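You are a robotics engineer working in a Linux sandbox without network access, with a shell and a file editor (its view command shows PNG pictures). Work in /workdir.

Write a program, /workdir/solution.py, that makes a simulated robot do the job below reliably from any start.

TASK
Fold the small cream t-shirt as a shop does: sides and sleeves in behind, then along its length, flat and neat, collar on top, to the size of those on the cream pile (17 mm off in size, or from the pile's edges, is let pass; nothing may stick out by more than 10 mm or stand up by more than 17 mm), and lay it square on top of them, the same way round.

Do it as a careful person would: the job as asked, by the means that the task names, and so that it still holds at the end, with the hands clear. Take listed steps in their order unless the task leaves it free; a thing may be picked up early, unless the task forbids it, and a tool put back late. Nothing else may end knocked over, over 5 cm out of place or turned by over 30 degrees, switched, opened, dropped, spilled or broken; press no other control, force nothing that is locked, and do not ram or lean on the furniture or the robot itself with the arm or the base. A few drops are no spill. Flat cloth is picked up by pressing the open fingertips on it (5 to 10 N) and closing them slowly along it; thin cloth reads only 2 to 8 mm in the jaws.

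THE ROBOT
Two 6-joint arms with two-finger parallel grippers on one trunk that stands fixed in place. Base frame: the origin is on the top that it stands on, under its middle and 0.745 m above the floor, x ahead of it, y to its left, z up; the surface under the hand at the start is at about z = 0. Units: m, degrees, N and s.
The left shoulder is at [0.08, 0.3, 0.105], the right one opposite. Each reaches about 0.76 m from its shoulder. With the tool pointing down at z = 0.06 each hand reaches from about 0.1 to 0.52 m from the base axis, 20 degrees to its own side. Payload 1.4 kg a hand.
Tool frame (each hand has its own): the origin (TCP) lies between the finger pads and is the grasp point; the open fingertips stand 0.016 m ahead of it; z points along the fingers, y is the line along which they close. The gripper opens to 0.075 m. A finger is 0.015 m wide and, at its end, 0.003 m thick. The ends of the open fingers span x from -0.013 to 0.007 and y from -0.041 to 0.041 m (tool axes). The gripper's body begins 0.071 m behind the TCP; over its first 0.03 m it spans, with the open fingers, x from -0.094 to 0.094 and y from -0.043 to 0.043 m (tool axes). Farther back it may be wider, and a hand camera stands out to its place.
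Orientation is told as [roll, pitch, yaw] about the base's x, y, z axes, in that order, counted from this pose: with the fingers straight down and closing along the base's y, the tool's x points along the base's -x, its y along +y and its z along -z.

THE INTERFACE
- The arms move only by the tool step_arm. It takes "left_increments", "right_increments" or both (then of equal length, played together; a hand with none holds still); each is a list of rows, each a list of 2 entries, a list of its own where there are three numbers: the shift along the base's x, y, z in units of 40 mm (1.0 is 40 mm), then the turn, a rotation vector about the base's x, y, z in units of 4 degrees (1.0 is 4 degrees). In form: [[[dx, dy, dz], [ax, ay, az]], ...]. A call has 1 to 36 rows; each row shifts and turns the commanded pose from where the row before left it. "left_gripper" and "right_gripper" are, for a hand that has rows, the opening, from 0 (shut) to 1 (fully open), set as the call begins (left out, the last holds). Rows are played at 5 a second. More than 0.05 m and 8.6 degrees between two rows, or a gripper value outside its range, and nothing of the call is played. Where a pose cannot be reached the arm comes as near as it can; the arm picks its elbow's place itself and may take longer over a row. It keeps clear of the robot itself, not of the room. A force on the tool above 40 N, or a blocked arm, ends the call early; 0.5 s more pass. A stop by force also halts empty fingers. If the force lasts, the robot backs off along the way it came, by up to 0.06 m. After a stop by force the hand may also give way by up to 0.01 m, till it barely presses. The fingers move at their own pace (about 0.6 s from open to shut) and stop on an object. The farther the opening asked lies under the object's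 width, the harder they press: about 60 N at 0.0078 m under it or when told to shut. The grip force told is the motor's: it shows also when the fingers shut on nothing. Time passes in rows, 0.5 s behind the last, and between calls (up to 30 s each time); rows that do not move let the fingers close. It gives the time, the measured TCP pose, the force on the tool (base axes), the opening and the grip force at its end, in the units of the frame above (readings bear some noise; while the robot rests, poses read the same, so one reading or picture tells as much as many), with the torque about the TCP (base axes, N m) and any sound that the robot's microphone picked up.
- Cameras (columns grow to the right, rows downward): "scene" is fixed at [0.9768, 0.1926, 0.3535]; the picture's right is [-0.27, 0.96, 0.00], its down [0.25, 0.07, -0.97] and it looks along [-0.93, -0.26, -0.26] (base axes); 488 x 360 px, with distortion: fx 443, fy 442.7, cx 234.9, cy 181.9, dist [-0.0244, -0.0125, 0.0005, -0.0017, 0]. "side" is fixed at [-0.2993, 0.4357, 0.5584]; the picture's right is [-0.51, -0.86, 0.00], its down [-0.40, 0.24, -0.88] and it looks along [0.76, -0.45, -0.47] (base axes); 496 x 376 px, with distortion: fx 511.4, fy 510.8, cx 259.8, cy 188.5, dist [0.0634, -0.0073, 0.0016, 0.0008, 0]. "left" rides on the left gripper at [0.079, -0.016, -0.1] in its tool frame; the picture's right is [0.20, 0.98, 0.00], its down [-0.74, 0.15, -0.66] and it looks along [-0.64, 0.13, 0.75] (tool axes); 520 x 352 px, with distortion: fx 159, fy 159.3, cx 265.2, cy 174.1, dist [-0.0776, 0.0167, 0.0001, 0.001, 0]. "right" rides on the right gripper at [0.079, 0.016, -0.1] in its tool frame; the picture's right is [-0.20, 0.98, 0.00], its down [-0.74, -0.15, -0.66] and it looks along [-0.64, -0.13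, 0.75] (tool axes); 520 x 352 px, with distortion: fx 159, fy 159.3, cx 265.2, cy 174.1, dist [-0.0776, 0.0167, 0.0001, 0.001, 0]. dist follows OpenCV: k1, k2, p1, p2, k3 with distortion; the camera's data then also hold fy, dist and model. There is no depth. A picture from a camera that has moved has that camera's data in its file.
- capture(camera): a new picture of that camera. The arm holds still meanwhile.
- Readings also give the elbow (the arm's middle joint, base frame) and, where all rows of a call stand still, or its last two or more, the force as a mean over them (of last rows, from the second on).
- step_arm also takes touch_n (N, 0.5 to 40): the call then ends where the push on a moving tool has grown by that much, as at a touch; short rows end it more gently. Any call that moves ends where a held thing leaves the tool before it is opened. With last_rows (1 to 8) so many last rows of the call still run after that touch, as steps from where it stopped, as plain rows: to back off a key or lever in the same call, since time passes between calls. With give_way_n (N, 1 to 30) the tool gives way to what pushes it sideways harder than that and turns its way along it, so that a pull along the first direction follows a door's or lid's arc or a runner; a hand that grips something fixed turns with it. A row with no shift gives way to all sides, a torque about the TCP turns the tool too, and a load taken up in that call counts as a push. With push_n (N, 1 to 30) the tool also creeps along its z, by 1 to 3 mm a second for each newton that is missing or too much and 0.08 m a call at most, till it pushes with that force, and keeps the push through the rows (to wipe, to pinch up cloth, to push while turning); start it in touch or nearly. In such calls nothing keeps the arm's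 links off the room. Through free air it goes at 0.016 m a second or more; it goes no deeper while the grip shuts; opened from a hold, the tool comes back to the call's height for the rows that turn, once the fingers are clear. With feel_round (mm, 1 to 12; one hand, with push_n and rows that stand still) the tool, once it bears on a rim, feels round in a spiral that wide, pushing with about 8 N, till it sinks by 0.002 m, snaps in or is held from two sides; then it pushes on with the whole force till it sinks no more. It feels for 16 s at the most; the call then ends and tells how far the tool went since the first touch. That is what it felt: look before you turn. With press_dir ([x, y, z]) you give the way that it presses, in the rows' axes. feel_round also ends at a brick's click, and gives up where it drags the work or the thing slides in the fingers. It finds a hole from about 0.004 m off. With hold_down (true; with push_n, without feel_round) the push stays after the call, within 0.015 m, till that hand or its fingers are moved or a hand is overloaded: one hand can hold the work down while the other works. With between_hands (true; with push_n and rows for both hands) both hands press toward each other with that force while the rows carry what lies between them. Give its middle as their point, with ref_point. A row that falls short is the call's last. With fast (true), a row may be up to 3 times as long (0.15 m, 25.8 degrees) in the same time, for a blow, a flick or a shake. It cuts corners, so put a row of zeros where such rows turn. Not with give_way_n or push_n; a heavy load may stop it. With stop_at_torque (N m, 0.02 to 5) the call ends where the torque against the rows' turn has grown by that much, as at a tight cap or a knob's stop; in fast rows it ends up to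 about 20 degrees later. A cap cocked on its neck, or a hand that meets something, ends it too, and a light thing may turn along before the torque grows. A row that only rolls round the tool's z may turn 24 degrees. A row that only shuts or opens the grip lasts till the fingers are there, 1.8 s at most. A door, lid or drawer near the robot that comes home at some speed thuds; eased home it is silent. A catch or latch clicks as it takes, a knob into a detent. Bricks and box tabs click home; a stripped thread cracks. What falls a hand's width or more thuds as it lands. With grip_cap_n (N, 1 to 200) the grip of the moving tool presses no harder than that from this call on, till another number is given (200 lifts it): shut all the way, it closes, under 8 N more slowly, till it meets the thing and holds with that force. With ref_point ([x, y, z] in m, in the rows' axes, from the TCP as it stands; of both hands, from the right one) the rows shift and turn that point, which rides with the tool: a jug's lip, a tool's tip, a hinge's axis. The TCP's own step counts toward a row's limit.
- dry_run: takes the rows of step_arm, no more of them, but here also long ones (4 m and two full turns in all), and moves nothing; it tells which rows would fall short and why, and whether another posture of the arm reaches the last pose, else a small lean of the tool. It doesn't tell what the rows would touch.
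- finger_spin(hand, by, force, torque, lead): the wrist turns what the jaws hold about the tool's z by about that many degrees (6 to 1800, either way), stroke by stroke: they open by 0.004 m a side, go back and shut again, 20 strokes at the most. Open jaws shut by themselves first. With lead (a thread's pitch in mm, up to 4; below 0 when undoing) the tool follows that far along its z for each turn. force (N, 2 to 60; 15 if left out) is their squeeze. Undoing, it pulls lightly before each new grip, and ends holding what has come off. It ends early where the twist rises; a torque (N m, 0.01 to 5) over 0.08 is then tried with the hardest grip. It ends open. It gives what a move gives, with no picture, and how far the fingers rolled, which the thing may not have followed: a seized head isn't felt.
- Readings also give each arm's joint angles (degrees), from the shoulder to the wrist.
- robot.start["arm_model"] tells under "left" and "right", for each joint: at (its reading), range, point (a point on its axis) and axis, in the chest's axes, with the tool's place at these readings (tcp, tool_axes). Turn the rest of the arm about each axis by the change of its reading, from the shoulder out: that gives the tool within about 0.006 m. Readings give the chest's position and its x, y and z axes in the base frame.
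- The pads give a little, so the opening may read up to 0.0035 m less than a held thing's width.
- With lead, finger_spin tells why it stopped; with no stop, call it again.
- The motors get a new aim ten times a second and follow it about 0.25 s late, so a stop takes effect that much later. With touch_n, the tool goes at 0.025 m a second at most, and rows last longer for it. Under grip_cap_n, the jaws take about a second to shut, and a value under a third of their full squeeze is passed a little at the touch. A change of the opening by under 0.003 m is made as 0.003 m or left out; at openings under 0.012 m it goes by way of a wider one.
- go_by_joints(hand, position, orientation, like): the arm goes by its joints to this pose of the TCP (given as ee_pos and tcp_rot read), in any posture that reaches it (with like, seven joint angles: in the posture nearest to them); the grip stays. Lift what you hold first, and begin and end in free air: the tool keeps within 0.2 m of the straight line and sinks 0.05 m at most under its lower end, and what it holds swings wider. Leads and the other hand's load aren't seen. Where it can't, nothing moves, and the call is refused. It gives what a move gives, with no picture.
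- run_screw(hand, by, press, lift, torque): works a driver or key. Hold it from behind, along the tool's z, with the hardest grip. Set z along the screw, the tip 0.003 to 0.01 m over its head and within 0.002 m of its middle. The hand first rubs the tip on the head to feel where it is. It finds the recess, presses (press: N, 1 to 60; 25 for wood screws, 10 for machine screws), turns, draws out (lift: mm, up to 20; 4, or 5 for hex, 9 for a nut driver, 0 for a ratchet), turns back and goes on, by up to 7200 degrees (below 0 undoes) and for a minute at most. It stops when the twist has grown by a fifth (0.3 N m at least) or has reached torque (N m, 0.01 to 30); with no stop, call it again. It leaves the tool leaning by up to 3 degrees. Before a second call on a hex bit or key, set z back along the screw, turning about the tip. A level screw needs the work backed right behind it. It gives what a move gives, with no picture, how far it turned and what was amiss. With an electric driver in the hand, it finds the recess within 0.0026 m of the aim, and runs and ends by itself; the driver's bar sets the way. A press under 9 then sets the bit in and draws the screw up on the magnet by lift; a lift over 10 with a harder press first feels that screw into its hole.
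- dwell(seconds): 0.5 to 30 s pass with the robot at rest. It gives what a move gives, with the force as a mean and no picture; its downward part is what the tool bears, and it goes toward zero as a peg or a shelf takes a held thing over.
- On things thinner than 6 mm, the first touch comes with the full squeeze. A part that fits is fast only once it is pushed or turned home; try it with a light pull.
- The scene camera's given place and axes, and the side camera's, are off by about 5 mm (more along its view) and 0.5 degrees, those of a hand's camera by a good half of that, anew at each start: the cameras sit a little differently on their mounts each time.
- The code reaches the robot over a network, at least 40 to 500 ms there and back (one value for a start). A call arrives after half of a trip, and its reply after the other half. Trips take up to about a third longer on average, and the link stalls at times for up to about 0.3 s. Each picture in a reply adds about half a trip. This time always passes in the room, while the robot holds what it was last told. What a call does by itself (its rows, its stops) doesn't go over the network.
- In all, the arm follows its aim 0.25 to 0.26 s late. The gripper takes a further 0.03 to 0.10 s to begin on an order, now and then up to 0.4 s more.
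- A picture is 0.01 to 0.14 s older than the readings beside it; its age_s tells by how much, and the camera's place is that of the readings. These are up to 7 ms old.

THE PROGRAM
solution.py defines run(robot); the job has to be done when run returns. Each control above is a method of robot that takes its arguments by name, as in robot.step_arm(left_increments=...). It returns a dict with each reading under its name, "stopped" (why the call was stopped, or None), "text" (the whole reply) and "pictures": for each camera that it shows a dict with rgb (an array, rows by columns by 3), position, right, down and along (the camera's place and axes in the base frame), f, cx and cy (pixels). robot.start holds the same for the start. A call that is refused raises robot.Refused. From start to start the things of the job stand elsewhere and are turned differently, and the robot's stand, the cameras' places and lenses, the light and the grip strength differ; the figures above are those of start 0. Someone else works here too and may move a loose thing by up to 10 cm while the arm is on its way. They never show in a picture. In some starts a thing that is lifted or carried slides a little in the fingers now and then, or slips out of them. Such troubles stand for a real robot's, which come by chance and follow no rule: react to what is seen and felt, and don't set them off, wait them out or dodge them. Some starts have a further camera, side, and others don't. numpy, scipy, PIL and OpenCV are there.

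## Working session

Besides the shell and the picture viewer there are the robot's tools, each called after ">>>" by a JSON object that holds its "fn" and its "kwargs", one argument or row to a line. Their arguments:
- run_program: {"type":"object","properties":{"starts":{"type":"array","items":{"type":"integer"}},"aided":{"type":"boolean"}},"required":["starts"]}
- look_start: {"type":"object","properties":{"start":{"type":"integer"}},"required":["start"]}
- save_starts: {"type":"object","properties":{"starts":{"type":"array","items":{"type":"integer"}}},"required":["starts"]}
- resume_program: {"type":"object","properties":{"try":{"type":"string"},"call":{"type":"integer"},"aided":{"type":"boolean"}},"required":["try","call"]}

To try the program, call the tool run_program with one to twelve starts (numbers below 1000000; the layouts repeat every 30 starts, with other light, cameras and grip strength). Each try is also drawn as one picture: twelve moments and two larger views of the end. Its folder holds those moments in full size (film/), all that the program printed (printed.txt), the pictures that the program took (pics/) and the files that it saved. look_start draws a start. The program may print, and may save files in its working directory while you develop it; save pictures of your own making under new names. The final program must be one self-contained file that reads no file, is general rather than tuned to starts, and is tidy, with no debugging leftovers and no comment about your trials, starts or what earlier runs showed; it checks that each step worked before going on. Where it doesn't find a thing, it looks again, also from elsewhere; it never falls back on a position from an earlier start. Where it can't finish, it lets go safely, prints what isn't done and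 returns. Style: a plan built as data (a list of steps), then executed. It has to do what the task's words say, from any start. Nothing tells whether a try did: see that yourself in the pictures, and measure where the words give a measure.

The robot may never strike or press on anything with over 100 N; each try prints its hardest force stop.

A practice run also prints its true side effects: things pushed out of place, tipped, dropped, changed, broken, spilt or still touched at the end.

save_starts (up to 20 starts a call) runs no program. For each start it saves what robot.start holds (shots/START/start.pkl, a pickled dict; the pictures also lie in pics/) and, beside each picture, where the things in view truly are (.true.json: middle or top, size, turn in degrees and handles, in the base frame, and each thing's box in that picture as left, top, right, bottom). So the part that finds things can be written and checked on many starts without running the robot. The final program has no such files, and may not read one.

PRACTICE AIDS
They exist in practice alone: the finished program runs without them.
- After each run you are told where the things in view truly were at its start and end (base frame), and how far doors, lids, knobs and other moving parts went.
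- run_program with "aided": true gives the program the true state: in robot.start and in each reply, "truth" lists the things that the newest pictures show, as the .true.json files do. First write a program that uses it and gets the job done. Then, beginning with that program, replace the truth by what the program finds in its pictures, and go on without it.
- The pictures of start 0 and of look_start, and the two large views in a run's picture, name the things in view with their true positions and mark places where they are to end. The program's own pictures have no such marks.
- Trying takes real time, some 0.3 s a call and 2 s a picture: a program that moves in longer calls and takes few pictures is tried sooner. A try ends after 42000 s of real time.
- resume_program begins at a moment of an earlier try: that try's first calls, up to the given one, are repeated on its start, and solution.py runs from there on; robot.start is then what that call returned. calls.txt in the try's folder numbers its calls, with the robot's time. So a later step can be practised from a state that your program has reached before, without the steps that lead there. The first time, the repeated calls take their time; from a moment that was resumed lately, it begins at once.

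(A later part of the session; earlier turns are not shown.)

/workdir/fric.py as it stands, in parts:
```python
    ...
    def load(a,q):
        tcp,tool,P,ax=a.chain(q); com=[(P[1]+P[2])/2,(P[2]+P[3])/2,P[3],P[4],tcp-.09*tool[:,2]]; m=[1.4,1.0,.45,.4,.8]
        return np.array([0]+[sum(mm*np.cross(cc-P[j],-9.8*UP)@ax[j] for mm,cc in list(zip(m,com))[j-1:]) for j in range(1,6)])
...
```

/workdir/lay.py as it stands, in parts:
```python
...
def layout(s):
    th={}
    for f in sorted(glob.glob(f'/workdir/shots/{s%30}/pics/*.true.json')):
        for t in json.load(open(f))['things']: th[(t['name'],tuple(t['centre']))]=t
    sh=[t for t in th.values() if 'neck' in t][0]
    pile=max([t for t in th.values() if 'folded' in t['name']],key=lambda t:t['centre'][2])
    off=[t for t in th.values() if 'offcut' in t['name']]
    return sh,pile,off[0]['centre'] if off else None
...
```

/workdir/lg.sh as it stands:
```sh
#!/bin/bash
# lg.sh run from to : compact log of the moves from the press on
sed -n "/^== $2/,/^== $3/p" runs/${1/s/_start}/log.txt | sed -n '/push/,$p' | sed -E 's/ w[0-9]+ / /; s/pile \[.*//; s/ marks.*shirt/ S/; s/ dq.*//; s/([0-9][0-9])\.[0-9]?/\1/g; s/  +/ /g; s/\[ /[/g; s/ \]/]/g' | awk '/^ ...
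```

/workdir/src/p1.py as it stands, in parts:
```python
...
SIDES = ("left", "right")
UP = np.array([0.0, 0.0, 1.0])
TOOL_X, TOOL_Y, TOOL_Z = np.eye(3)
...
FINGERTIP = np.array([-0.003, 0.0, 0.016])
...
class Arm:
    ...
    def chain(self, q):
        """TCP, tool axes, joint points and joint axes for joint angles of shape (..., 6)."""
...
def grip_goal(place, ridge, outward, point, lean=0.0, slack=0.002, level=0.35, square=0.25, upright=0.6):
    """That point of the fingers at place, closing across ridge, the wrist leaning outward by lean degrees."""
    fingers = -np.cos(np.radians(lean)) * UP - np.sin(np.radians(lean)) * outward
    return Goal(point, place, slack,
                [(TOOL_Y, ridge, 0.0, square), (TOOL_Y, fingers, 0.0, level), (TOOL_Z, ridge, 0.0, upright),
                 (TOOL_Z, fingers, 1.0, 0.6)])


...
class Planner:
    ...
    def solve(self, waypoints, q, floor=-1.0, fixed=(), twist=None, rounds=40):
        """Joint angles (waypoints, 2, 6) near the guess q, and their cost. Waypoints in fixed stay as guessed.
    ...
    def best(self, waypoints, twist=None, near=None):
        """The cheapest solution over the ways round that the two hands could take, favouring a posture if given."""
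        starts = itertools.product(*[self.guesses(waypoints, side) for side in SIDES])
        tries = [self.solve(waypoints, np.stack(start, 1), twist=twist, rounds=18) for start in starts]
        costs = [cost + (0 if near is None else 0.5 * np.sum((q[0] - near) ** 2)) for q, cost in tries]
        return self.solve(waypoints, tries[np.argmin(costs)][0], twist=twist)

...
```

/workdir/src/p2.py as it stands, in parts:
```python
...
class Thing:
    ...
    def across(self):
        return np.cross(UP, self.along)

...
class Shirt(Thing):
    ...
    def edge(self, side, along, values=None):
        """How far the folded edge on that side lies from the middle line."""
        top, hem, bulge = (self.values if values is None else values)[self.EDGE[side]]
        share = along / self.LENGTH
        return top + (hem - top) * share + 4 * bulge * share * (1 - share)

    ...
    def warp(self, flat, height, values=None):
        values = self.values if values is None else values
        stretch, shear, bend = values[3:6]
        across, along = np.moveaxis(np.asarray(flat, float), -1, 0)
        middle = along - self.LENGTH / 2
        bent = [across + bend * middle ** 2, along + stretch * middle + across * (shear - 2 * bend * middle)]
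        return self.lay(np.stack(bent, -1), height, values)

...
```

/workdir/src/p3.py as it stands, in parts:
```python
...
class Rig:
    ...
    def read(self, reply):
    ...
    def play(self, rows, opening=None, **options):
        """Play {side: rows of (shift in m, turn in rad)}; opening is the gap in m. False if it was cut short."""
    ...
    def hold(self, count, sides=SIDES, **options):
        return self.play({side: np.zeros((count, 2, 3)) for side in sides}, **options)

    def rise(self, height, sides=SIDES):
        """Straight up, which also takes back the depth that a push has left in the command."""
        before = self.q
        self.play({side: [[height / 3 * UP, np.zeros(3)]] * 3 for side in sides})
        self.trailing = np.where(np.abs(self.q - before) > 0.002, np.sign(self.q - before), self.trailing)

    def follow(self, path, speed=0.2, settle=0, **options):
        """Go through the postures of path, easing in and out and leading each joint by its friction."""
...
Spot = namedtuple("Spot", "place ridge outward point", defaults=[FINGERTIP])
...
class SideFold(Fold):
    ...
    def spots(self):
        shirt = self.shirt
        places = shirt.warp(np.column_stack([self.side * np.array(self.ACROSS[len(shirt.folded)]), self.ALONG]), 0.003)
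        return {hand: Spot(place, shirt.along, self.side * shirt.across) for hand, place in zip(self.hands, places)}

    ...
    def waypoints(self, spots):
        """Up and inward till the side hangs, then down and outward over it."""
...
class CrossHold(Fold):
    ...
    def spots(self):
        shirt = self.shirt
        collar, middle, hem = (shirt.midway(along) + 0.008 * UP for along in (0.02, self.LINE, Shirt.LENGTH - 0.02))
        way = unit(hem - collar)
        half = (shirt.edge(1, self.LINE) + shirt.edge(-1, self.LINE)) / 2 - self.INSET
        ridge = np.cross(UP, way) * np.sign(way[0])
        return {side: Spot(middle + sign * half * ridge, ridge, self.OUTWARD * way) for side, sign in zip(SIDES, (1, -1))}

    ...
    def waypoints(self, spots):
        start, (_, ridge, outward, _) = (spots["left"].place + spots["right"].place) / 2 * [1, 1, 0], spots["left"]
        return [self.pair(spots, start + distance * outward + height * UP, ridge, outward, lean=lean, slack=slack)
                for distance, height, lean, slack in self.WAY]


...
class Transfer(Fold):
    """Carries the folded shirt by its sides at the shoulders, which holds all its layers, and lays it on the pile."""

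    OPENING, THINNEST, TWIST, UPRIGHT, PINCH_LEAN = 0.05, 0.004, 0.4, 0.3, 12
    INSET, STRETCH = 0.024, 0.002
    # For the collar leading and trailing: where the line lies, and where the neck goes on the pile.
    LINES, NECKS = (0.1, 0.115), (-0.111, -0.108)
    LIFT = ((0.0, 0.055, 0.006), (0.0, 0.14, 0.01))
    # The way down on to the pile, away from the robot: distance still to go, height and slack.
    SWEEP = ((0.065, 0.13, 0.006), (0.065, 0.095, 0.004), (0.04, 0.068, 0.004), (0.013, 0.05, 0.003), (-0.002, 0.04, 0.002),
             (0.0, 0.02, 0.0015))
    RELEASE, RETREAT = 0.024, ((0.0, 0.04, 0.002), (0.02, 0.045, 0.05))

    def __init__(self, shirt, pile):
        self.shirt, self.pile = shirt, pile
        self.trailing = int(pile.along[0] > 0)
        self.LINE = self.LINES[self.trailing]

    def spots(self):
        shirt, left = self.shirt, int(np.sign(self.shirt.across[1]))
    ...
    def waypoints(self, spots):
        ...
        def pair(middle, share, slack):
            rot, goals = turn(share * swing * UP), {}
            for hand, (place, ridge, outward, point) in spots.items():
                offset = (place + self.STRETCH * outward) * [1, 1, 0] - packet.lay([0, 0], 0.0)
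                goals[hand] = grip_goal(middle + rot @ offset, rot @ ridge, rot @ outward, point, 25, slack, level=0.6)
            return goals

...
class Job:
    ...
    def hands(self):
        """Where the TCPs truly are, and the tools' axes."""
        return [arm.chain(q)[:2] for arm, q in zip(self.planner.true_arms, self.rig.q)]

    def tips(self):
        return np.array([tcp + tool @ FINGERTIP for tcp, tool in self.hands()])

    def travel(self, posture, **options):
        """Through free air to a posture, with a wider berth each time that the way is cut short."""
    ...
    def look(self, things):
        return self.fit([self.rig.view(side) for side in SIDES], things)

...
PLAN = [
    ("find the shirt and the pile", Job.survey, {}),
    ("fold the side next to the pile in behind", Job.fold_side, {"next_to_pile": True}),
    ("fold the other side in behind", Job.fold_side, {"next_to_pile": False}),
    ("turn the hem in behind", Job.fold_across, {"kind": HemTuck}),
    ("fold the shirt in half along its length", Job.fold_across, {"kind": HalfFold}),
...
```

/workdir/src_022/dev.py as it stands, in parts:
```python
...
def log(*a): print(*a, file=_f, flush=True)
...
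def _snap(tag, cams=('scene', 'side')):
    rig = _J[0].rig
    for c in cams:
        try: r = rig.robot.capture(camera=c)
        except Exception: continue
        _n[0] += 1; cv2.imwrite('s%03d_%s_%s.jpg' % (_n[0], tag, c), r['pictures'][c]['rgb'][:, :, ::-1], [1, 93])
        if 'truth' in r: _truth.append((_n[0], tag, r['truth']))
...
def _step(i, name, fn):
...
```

```bash
cd /workdir; cat exp.sh build.sh src/exp5.py; grep -h "^== " runs/026_start37/log.txt runs/026_start50/log.txt; for s in 132 50 30 36; do ./lg.sh 026s$s 3 4 150| grep -v fit; done; python - <<'E'
import pickle
s=pickle.load(open('shots/0/start.pkl','rb')); print(s['arm_model']['left'])
E
```

```text
#!/bin/bash
# exp.sh expfile 'python lines'
cd /workdir/src; { cat p1.py p2.py p3.py dev.py vary.py $1; echo "$2"; } > ../solution.py; python -c "import ast;ast.parse(open('/workdir/solution.py').read())"
#!/bin/bash
cd /workdir/src
if [ "$1" = final ]; then cat p1.py p2.py p3.py > ../solution.py; else cat p1.py p2.py p3.py dev.py vary.py > ../solution.py; fi
python -c "import ast;ast.parse(open('/workdir/solution.py').read())"

# ---- experiment: snapshots after each leg of the cross folds
def _carry(orig):
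    def f(j, fold, waypoints, postures, count, **k):
        if type(fold).__name__ in X.get('fine', ()):
            rest = waypoints, postures
            while count > 0: n = min(2, count); rest = orig(j, fold, *rest, n, **k); count -= n
            return rest
        return orig(j, fold, waypoints, postures, count, **k)
    return f
Job.carry = _carry(Job.carry)
== 0 find the shirt and the pile call 0
== 1 fold the side next to the pile in behind call 9
== 2 fold the other side in behind call 38
== 3 turn the hem in behind call 62
== 4 fold the shirt in half along its length call 90
== 5 look at the pile again call 118
== 6 take the shirt up by its shoulders call 124
== 7 lay the shirt on the pile call 140
== 8 check the result call 154
== 0 find the shirt and the pile call 0
== 1 fold the side next to the pile in behind call 9
== 2 fold the other side in behind call 33
== 3 turn the hem in behind call 57
== 4 fold the shirt in half along its length call 84
== 5 look at the pile again call 114
== 6 take the shirt up by its shoulders call 120
== 7 lay the shirt on the pile call 136
== 8 check the result call 150

t117 n8 push=7.0 tips [443 73 10] [450 -39 7.4] gap [52 52] Fz 6.8 5.6 
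t125 n6 push=7.0 open=0.0 tips [444 69 9.8] [455 -37 5.7] gap [6.7 6.7] Fz 8.1 8.5 
t126 n3 tips [440 71 11] [455 -37 6.6] gap [6.5 6.7] Fz 1.1 2.0 
t128 n9 tips [371 72 103] [375 -48 94] gap [6.5 6.7] Fz -1.3 -0.5  miss [-2.8 2.7 -1.6] [-7.4 -3.1 -11]
t132 n11 tips [473 76 32] [479 -39 30] gap [6.5 6.7] Fz -0.9 0.3  miss [-1.9 -1.1 6.7] [-3. -0.9 6.3]
t139 n3 open=0.028 tips [472 76 32] [482 -39 31] gap [28 27] Fz 0.6 -0.5 
t142 n6 tips [486 101 94] [490 -60 93] gap [28 27] Fz -0.4 1.5  miss [-0.8 -0.3 -8.3] [-3.4 -3.4 -12]
t148 n26 open=0.075 tips [296 62 143] [337 -148 136] gap [74 74] Fz 0.7 1.1  miss [-1.1 0.4 3.6] [2.1 0.9 5.1]
== 4 fold the shirt in half along its length call 84

t106 n8 push=7.0 tips [447 101 4.4] [457 -13 10] gap [51 51] Fz 5.1 8.3 
t110 n6 push=7.0 open=0.0 tips [453 97 4.5] [461 -8.7 10] gap [6.8 5.1] Fz 7.5 8.7 
t111 n3 tips [451 97 6.] [458 -11 16] gap [6.8 5.1] Fz 2.3 -0.1 
t114 n9 tips [371 102 78] [392 -25 96] gap [6.7 4.9] Fz -0.8 -1.0  miss [-7.7 9.6 -21] [0.7 -3.2 -8.1]
t117 n11 tips [473 102 26] [487 -10 34] gap [6.7 4.9] Fz 0.6 -0.5  miss [-4.5 -1.4 5.8] [-3.9 0.8 9.6]
t119 n3 open=0.028 tips [474 102 26] [489 -11 35] gap [27 27] Fz -0.2 -0.2 
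t121 n7 tips [484 115 95] [501 -32 97] gap [27 27] Fz 0.4 -0.9  miss [-1.6 1.2 -9.6] [0.3 -0.3 -11]
t127 n26 open=0.075 tips [285 187 144] [331 -119 142] gap [75 74] Fz 0.2 0.8  miss [-1.2 -0.5 5.6] [-2.8 -1.1 3.8]
== 4 fold the shirt in half along its length call 84

t122 n8 push=7.0 tips [465 78 6.] [471 -42 5.4] gap [51 51] Fz 3.0 4.0 
t130 n6 push=7.0 open=0.0 tips [469 72 4.8] [474 -40 4.8] gap [6.3 6.5] Fz 8.0 7.2 
t131 n3 tips [468 72 5.9] [475 -39 15] gap [6.3 6.3] Fz 4.4 0.1 
t134 n9 tips [386 77 76] [404 -47 81] gap [6.3 6.3] Fz -0.2 -0.2  miss [-11 7.7 -25] [-2.8 1.1 -21]
t138 n11 tips [492 77 26] [504 -42 33] gap [6.3 6.3] Fz -1.1 0.3  miss [-4.3 -0.5 5.4] [-2.6 -2.1 10]
t145 n3 open=0.028 tips [495 76 27] [510 -41 31] gap [28 28] Fz 0.0 -1.5 
t148 n7 tips [499 94 93] [513 -54 102] gap [28 28] Fz -0.7 -1.9  miss [-2.3 1.1 -10] [-3.6 -0. -6.6]
t154 n26 open=0.075 tips [316 165 143] [342 -146 142] gap [75 75] Fz 0.7 1.1  miss [-1. 0.5 4.3] [0.7 -1.2 3.8]
== 4 fold the shirt in half along its length call 84

t107 n8 push=7.0 tips [330 38 11] [313 -78 1.1] gap [51 51] Fz 8.1 4.7 
t114 n6 push=7.0 open=0.0 tips [333 32 11] [317 -72 -0.7] gap [5.5 4.1] Fz 8.2 7.8 
t116 n3 tips [332 33 13] [313 -75 1.7] gap [5.5 4.1] Fz 1.2 1.6 
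t118 n9 tips [387 30 91] [373 -93 88] gap [5.5 4.1] Fz -1.0 -1.5  miss [-12 2.3 -12] [-10 -5.6 -12]
t121 n10 tips [303 43 23] [283 -79 20] gap [5.5 4.1] Fz 2.0 0.5  miss [4.1 2.6 -0.4] [-1.4 -4.3 -1.1]
t123 n3 open=0.028 tips [302 44 22] [282 -80 18] gap [27 28] Fz -0.1 0.5 
t125 n7 tips [288 60 98] [273 -93 98] gap [27 28] Fz -0.1 -0.4  miss [1.1 -0.8 -0.] [3.5 2.2 3.6]
t131 n25 open=0.075 tips [479 112 140] [446 -197 139] gap [74 75] Fz -1.3 -0.5  miss [-1.5 0.5 3.] [-1.5 -0.6 1.4]
== 4 fold the shirt in half along its length call 84
{'at': [0.67, 24.63, 0.0, 76.37, 79.25, 89.33, 0.7], 'range': [[-148.0, 173.0], [-88.0, 118.0], [0.0, 0.0], [2.0, 175.0], [-88.0, 88.0], [2.0, 178.0], [-118.0, 118.0]], 'point': [[0.06, 0.3, -0.0409], [0.08, 0.2997, 0.0], [0.08, 0.2997, 0.0], [0.19, 0.2985, 0.24], [0.4419, 0.2955, 0.2521], [0.4811, 0.2951, 0.178], [0.4415, 0.2951, 0.1428]], 'axis': [[0.0, 0.0, -1.0], [0.0117, 0.9999, 0.0], [0.0, 0.0, 0.0], [0.0117, 0.9999, 0.0], [0.0117, 0.9999, 0.0], [0.9999, -0.0117, -0.0045], [0.0046, 0.0116, 0.9999]], 'slides': [False, False, False, False, False, False, False], 'tcp': [0.3968, 0.2936, 0.0121], 'tool_axes': [[-1.0, -0.0005, 0.0046], [-0.0005, 0.9999, -0.0116], [-0.0046, -0.0116, -0.9999]]}
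```

```bash
cd /workdir; cp -r src src_026; cat > src/exp6.py <<'E'

# ---- experiment: scoop the packet's sides
S6 = dict(lean=66, opening=0.06, out=0.012, bite=0.03, push=3.0, line=0.108)
def _scoop(self):
    fold = Transfer(self.shirt, self.pile); shirt = self.shirt; P = S6; fold.LINE = P['line']
    left = int(np.sign(shirt.across[1])); a = np.radians(P['lean'])
    def edges():
        return {hand: Spot(shirt.warp([side * shirt.edge(side, fold.LINE), fold.LINE], 0.0), shirt.along, side * shirt.across) for hand, side in zip(SIDES, (left, -left))}
    def goals(out, h, points):
        return {s: grip_goal(e.place + out * e.outward + h * UP, e.ridge, e.outward, points[s], P['lean'], slack=0.0007, level=0.04, square=0.06, upright=0.06) for s, e in edges().items()}
    q = self.planner.best([goals(P['out'], 0.05, {s: FINGERTIP for s in SIDES})] + fold.waypoints(fold.spots())[1:], fold.TWIST)[0]
    points = {s: FINGERTIP - np.sign(arm.chain(x)[1][2, 1]) * (P['opening'] / 2 + 0.003) * TOOL_Y for s, arm, x in zip(SIDES, self.planner.true_arms, q[0])}
    def at(out, h):
        q[:1] = self.planner.solve([goals(out, h, points)], q[:1])[0]; return q[0].copy()
    def lows(): return np.array([tcp + tool @ points[s] for s, (tcp, tool) in zip(SIDES, self.hands())])
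    def depth(): return np.array([(e.place - p) @ e.outward for p, e in zip(lows(), edges().values())])
    self.travel(at(P['out'] + 0.01, 0.06), opening=P['opening']); self.look([shirt])
    for h in (0.025, 0.008):
        self.rig.follow([at(P['out'], h)], speed=0.06, settle=1); self.look([shirt])
    self.rig.hold(8, push_n=P['push'], press_dir=[0, 0, -1]); log('   low', *lows() * 1e3, 'depth', depth() * 1e3); _snap('held')
    for _ in range(3):
        rest = P['bite'] - depth()
        if rest.max() < 0.003: break
        n = int(rest.max() / 0.005) + 1
        self.rig.play({s: [[-r / n * e.outward, np.zeros(3)]] * n for r, (s, e) in zip(rest, edges().items())}, push_n=P['push'], press_dir=[0, 0, -1])
        log('   low', *lows() * 1e3, 'depth', depth() * 1e3)
    _snap('held'); _snap('in', ('left', 'right'))
    met = {s: e._replace(place=np.r_[p[:2], 0.008]) for p, (s, e) in zip(lows(), edges().items())}
    shift = lows() - self.tips()
    self.rig.play({s: [[d * [1, 1, 0.6] / 3, np.zeros(3)]] * 3 + [[np.zeros(3)] * 2] * 2 for s, d in zip(SIDES, shift)}, opening=0.0)
    _snap('held'); self.rig.rise(0.02)
    self.held = met, self.planner.solve(fold.waypoints(met), q, twist=fold.TWIST)[0]
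_scoop.__name__ = 'take_up'
PLAN[6] = (PLAN[6][0], _step(6, PLAN[6][0], _scoop), {})
E
python - <<'E'
import re
s=open('/workdir/src/p3.py').read()
s=s.replace("point, 25, slack, level=0.6)","point, 25, slack, 0.6, 0.08, 0.08)")
s=s.replace("""SWEEP = ((0.065, 0.13, 0.006), (0.065, 0.095, 0.004), (0.04, 0.068, 0.004), (0.013, 0.05, 0.003), (-0.002, 0.04, 0.002),
             (0.0, 0.02, 0.0015))
    RELEASE, RETREAT = 0.024, ((0.0, 0.04, 0.002), (0.02, 0.045, 0.05))""","""SWEEP = ((0.04, 0.13, 0.015), (0.04, 0.095, 0.008), (0.028, 0.068, 0.005), (0.01, 0.05, 0.003), (-0.002, 0.04, 0.002),
             (0.0, 0.02, 0.0015))
    RELEASE, RETREAT = 0.024, ((0.004, 0.018, 0.004), (0.02, 0.025, 0.05))""")
open('/workdir/src/p3.py','w').write(s)
E
export OMP_NUM_THREADS=1 OPENBLAS_NUM_THREADS=1; timeout 500 python sim.py v/s.pkl 18 28 0 20 7 6 14 27 10 11 12
```

```text
18 aa-5@7 self10@4 lim3@7 H x154 e10 ln+11+9 |e13 -3+15+170 +21+16+16 |e10 +1+18+177 +17+17+20
28 aa12@2 self36@4 lim4@7 H x156 e10 ln+13-13 |e10 -4-4+2 +67-1+17 |e3 +7-1-1 +72-1+18
0 aa15@1 self69@1 lim3@7 H x618 e10 ln-6-29 |e17 -50-0+1 +8+7+1 |e10 -64+1-1 +1+15+1
20 aa15@2 self78@7 lim4@2 H x595 e10 ln-1-27 |e15 -46-4-1 +30+14+1 |e10 -64-4+2 +22+15+4
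7 aa8@7 self29@4 lim3@7 H x155 e10 ln-21+12 |e11 +9-21+9 +28-2-2 |e3 -0-14+12 +22-1-0
6 aa14@1 self29@7 lim3@7 H x164 e10 ln-4+8 |e16 +1-6+3 +18-2+2 |e3 -5-1+0 +14-1-0
14 aa16@2 self26@4 lim3@7 H x159 e10 ln+8+12 |e13 +3-6+3 +17-1+1 |e3 -3-1+0 +13-1-0
27 aa16@1 self26@4 lim3@7 H x159 e10 ln+8+12 |e13 -0-6+3 +24-2+1 |e3 -1-1+0 +20-1-0
10 aa16@2 self18@4 lim3@7 H x159 e10 ln+8+12 |e12 +9-7+2 +39-0-0 |e3 +9-1-0 +51+0+1
11 aa15@2 self36@4 lim4@7 H x157 e10 ln-15+12 |e10 -1-7+2 +60+0+3 |e3 +7-1-0 +67+0+6
12 aa15@2 self63@1 lim3@7 H x595 e10 ln-13-15 |e22 -34-0+1 -14+42-13 |e10 -38+1-2 -13+50-14
```

```bash
cd /workdir; ./exp.sh exp6.py 'RESUME=("026_start37",6,6)'
```

```text
(no output)
```

>>> {"fn": "resume_program", "kwargs": {
  "try": "026_start37",
  "call": 124,
  "aided": true
}}

```text
start 37: the program ran to its end; ended at 218 s after 42 calls; force stops 0; side effects: none; picture: runs/027_start37/film.png
truly, at the start (base frame, m): small cream t-shirt middle [0.381, -0.123, 0.002], its own corners (two of the hem, then the upper outer ends) [[0.127, 0.006, 0.002], [0.177, -0.323, 0.002], [0.532, -0.355, 0.003], [0.456, 0.144, 0.003]], the middle of its top edge [0.582, -0.092, 0.002], 100% lying open; folded cream t-shirt middle [0.358, 0.298, 0.031], turned -99.0 degrees; folded cream t-shirt middle [0.355, 0.284, 0.01], turned -101.0 degrees; desk fan middle [0.602, -0.595, 0.215], turned -20.0 degrees; desk fan speed dial middle [0.578, -0.661, 0.062], turned to 0.0 degrees (shut 0.0, open 120.0); desk fan vanes middle [0.587, -0.635, 0.28], turned to 0.0 degrees (shut 0.0, open 180.0)
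truly, at the end (base frame, m): small cream t-shirt middle [0.351, 0.323, 0.058], its own corners (two of the hem, then the upper outer ends) [[0.445, 0.376, 0.045], [0.387, 0.263, 0.047], [0.411, 0.344, 0.056], [0.385, 0.274, 0.049]], the middle of its top edge [0.461, 0.313, 0.043], 27% lying open; folded cream t-shirt middle [0.358, 0.298, 0.031], turned -99.0 degrees; folded cream t-shirt middle [0.355, 0.284, 0.01], turned -101.0 degrees
truly, parts that move: desk fan speed dial turns from 0 (shut) to 120 (open) degrees: 0 at the start, 0 to 0 on the way, 0 at the end; desk fan vanes turns from 0 (shut) to 180 (open) degrees: 0 at the start, 0 to 0 on the way, 0 at the end
```

```bash
cd /workdir; export OMP_NUM_THREADS=1 OPENBLAS_NUM_THREADS=1; ./lg.sh 027s37 6 8; python crop.py v/a.png 4 400 026s37:fold:3 027s37:held:0 027s37:held:1 027s37:held:2 027s37:held:3 027s37:end:0; python - <<'E'
import cv2,glob,numpy as np
a=cv2.imread('v/a.png'); b=np.hstack([cv2.imread(f) for f in sorted(glob.glob('runs/027_start37/s*_in_*'))]); b=cv2.resize(b,(1600,541)); cv2.imwrite('v/a.png',np.vstack([a,b]))
E
```

```text
t185 n8 push=3.0 tips [233 58 43] [234 -113 30] gap [59 59] Fz 3.2 4.0 
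 low [233 70 12] [234 -125 0.] depth [-7.1 -9.1]
t187 n8 push=3.0 tips [230 24 42] [234 -72 30] gap [59 59] Fz 4.1 1.1 
 low [231 36 12] [233 -84 -0.4] depth [27 31]
t190 n5 open=0.0 tips [235 27 26] [232 -80 12] gap [7.4 7.7] Fz 2.9 2.1 
t191 n3 tips [232 29 34] [230 -81 25] gap [7.4 7.7] Fz -1.3 -1.8 
== 7 lay the shirt on the pile call 147
t194 n11 tips [236 32 146] [234 -81 140] gap [7. 7.7] Fz -0.9 -1.2  miss [3.6 -8.6 6.6] [0.3 2.7 1.8]
t199 n21 tips [314 341 153] [303 235 159] gap [7. 7.7] Fz -0.3 -2.4  miss [-7.2 -15 -10] [-5.4 2.2 -2.6]
t202 n8 tips [360 351 84] [350 243 89] gap [7. 7.7] Fz 0.7 -2.2  miss [-4.4 -5.1 1.7] [-1.1 11 7.4]
t203 n5 tips [359 352 66] [350 240 69] gap [7. 7.7] Fz 5.3 -0.8  miss [-3.4 -5.1 4.3] [0.7 6.9 7.2]
t209 n3 open=0.024 tips [370 389 58] [360 211 53] gap [24 23] Fz 2.5 0.3 
t212 n8 tips [378 415 124] [352 175 108] gap [24 23] Fz -0.7 -1.3  miss [5.4 3.7 -4.2] [-2.4 1.7 -10]
== 8 check the result call 161
```

View /workdir/v/a.png

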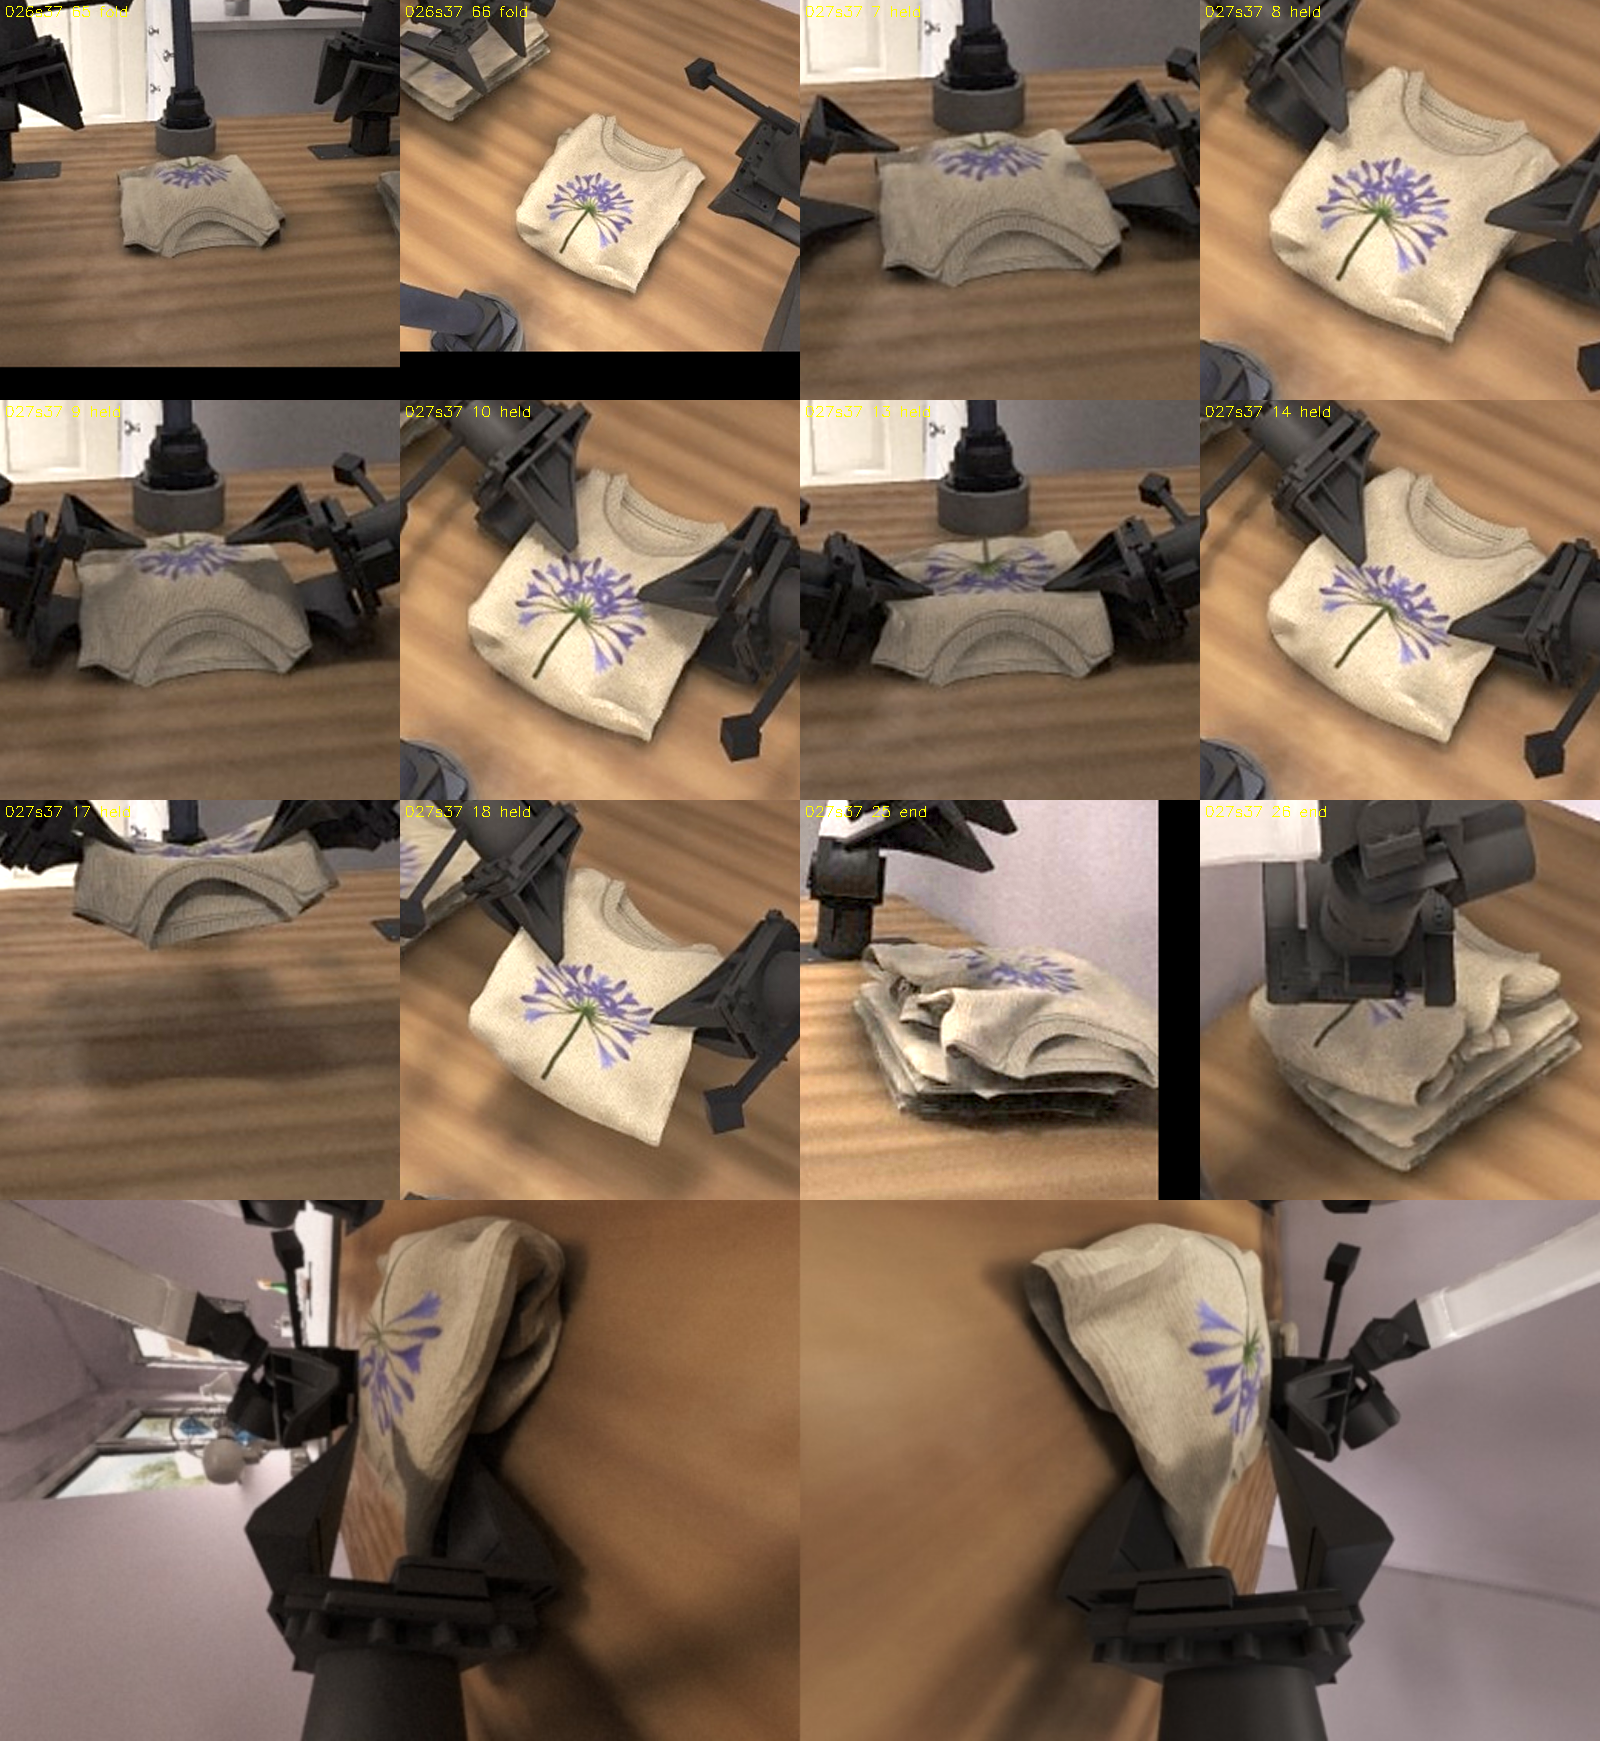

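```bash
cd /workdir; for d in runs/026_* runs/025_*; do echo -n "${d:5} "; grep "n8 push" $d/log.txt | sed -E 's/.*tips \[([^]]*)\] \[([^]]*)\].*/\1 \2/' | awk '{printf "| %4.0f %4.0f ",$3,$6}'; echo; done; cat lay.py; python - <<'E'
import numpy as np
from lay import layout
for n in range(30):
    sh,pt,_=layout(n); print(n,pt['centre'][:2],round((pt['yaw']+270+180)%360-180),end=' | ')
E
```

```text
026_start132 |    9   -2 |    8    3 |   10    7 |   13    9 |   16   14 
026_start30 |    8    0 |    3    1 |    6    5 |    5    5 |    9   10 
026_start36 |   10    3 |   10    3 |   12    1 |   11    6 |   15    3 
026_start37 |    8    0 |    9    3 |   14    7 |   15    9 |   19   11 
026_start49 |    5    1 |    7    4 |   11    8 |    9    9 |   12   10 
026_start50 |    3   -0 |   -0    2 |    4   10 |    4    7 |    8   21 
026_start58 |    4    4 |   11    5 |   12    9 |   11   10 |   12   13 
026_start78 |   -0    1 |    3   -0 |   10    9 |    9    8 |    7   12 
025_start1 |    6    3 |    0    5 |    3   11 |    9   12 |   10   13 
025_start12 |   11   -6 |   12   -4 |   12    8 |   14    3 |   27    3 
025_start17 |    6   -5 |    6   -1 |    9    6 |   12    9 |   12   10 
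025_start18 |    0    2 |    3    3 |    3   11 |    9   12 |   10   14 
025_start20 |    8    0 |    7    3 |   10    7 |   10    7 |   19   14 
025_start9 |    7    4 |    8    5 |    9   15 |   10   16 |   15   18 
import json,glob,pickle,numpy as np
def layout(s):
    th={}
    for f in sorted(glob.glob(f'/workdir/shots/{s%30}/pics/*.true.json')):
        for t in json.load(open(f))['things']: th[(t['name'],tuple(t['centre']))]=t
    sh=[t for t in th.values() if 'neck' in t][0]
    pile=max([t for t in th.values() if 'folded' in t['name']],key=lambda t:t['centre'][2])
    off=[t for t in th.values() if 'offcut' in t['name']]
    return sh,pile,off[0]['centre'] if off else None
if __name__=='__main__':
  for s in range(30):
    sh,p,off=layout(s); a=np.radians(p['yaw']+90); d=np.array([np.cos(a),np.sin(a)]); n=np.array([-d[1],d[0]]); c=np.array(p['centre'][:2])
    sg=np.sign(c[1]); own=np.array([.06,.3*sg]); oth=np.array([.06,-.3*sg]); n*=np.sign(n[1])*sg
    f=lambda q,b:'(%.2f %5.2f r%.2f)'%(q[0],q[1],np.linalg.norm(q-b))
    print(s,'dir %4.0f'%np.degrees(a),'fold out',f(c-.11*d+.075*n,own),'in',f(c-.11*d-.075*n,oth),'collar out',f(c+.09*d+.075*n,own),'in',f(c+.09*d-.075*n,oth),off[:2])
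0 [0.495, -0.275] -5 | 1 [0.364, 0.249] 164 | 2 [0.336, -0.307] -21 | 3 [0.288, 0.33] -164 | 4 [0.349, 0.264] -173 | 5 [0.275, 0.284] 158 | 6 [0.252, 0.23] -171 | 7 [0.358, 0.298] 171 | 8 [0.303, 0.349] 176 | 9 [0.305, 0.273] -173 | 10 [0.382, 0.346] -173 | 11 [0.401, 0.331] -160 | 12 [0.375, -0.373] 8 | 13 [0.277, 0.301] -177 | 14 [0.277, 0.236] 177 | 15 [0.403, -0.365] -6 | 16 [0.279, 0.221] 176 | 17 [0.302, 0.28] -148 | 18 [0.275, 0.348] -180 | 19 [0.267, 0.276] 167 | 20 [0.466, -0.206] -16 | 21 [0.279, 0.316] -166 | 22 [0.4, 0.285] 161 | 23 [0.27, 0.332] -172 | 24 [0.292, 0.332] -180 | 25 [0.293, 0.264] -167 | 26 [0.292, 0.306] -175 | 27 [0.277, 0.262] -165 | 28 [0.355, 0.35] -147 | 29 [0.471, -0.245] -24 | 
```

```bash
cd /workdir; sed -n '/^== 6/,/push/p' runs/027_start37/log.txt | cut -c1-200; grep fit runs/026_start37/log.txt | sed -n '43,48p' | cut -c1-200; python - <<'E'
import cv2,glob,numpy as np
f=sorted(glob.glob('runs/027_start37/s*_fit_*')); I=[cv2.resize(cv2.imread(x),(800,541)) for x in f]
cv2.imwrite('v/a.png',np.vstack([np.hstack(I[0:2]),np.hstack(I[4:6])]))
E
```

```text
== 6 take the shirt up by its shoulders call 124
t178 w706 n18 open=0.06 tips [230.8  70.4  86.9] [ 231.4 -124.4   85.9] gap [59.8 60.2] Fz -0.2 0.4 
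      miss [-1.2 -0.6 -3.2] [-2.9  2.4 -4.3] dq [0.7 2.1]
   fit1 l [100.] tip own [-82.8 109.1] z94.4 marks 0 shirt [343.  -17.3 180. ] [-14.4 -33.9  57.3  18.   96.3  77.7  11.   81.8  95.7  -4.3  19.6] pile [353.  293.5 171.9   0.4]
   fit2 r [56.8] tip own [108.2 106.2] z83.8 marks 0 shirt [342.1 -18.1 179.6] [-14.5 -34.7  57.7  18.   95.3  77.7  10.9  81.2  96.   -3.8  23.3] pile [353.1 293.5 171.9   0.3]
t180 w712 n6 tips [228.8  63.5  53.9] [ 234.4 -116.8   55.2] gap [59.8 60.2] Fz 1.2 1.9 
      miss [-2.7  1.3 -1. ] [ 0.4 -1.2  0.1] dq [0.6 0.7]
   fit3 l [66.7] tip own [-81.2 114. ] z53.9 marks 0 shirt [342.  -18.  179.7] [-14.4 -35.4  57.7  18.   95.3  77.7  10.9  81.4  96.   -3.7  23. ] pile [353.2 293.5 171.9   0.3]
   fit4 r [41.] tip own [ 98.9 107.9] z54.7 marks 0 shirt [342.  -18.  179.7] [-14.4 -35.4  57.7  18.   95.3  77.7  10.9  81.4  96.   -3.7  23. ] pile [353.2 293.5 171.9   0.3]
t182 w725 n4 tips [232.8  60.3  43.8] [ 232.7 -115.7   37.6] gap [59.8 60.2] Fz 2.9 0.8 
      miss [ 1.6 -1.9  5.8] [-1.7  0.1 -0.6] dq [1.1 0.3]
   fit5 l [52.8] tip own [-77.7 109.5] z43.3 marks 0 shirt [342.1 -17.9 179.8] [-14.4 -33.9  58.2  18.   94.9  77.6  10.8  82.4  95.7  -4.1  23.3] pile [353.2 293.5 171.9   0.3]
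   fit6 r [54.8] tip own [ 97.9 107.4] z37.0 marks 0 shirt [342.1 -18.4 179.7] [-14.4 -34.4  58.6  18.   94.6  77.3  10.2  82.1  95.5  -4.4  24.1] pile [353.2 293.6 171.9   0.3]
t185 w746 n8 push=3.0 tips [233.3  58.2  43.2] [ 234.8 -113.1   30.6] gap [59.5 59.8] Fz 3.2 4.0 
   fit53 l [63.8] tip own [-53.4 204.4] z34.8 marks 0 shirt [594.1 -16.6 181.4] [-14.7 -26.8  59.8   6.   92.9  78.5  10.2  76.8  94.9  -6.1   9.5] pile [352.2 291.8 172.8  -1.5]
   fit54 r [79.6] tip own [ 69.5 207.5] z34.4 marks 0 shirt [594.1 -16.5 181.3] [-14.6 -24.1  60.4   6.   91.9  78.7  10.8  76.9  94.7  -6.2   9.4] pile [352.2 291.8 172.8  -1.4]
   fit55 l [65.4] tip own [-51.3 203.4] z23.6 marks 0 shirt [593.9 -16.6 181.3] [-14.6 -25.8  59.2   6.   91.9  78.7  10.8  76.9  94.9  -6.2   9.2] pile [352.2 291.8 172.8  -1.4]
   fit56 r [82.6] tip own [ 69.4 210.6] z17.0 marks 0 shirt [593.9 -16.6 181.3] [-14.5 -25.8  58.4   6.   91.7  78.6  11.2  76.9  94.8  -6.3   9.3] pile [352.2 291.8 172.8  -1.4]
   fit57 l [67.4] tip own [-48. 201.] z15.2 marks 0 shirt [593.9 -16.8 181.2] [-14.5 -26.1  58.    6.   91.6  78.7  11.2  77.1  94.9  -6.4   9.2] pile [352.2 291.7 172.8  -1.4]
   fit58 r [84.8] tip own [ 67.7 209.2] z8.5 marks 0 shirt [594.  -17.  181.2] [-14.4 -25.7  57.3   6.   91.3  78.5  11.6  77.2  94.7  -6.5   9.2] pile [352.2 291.8 172.8  -1.4]
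```

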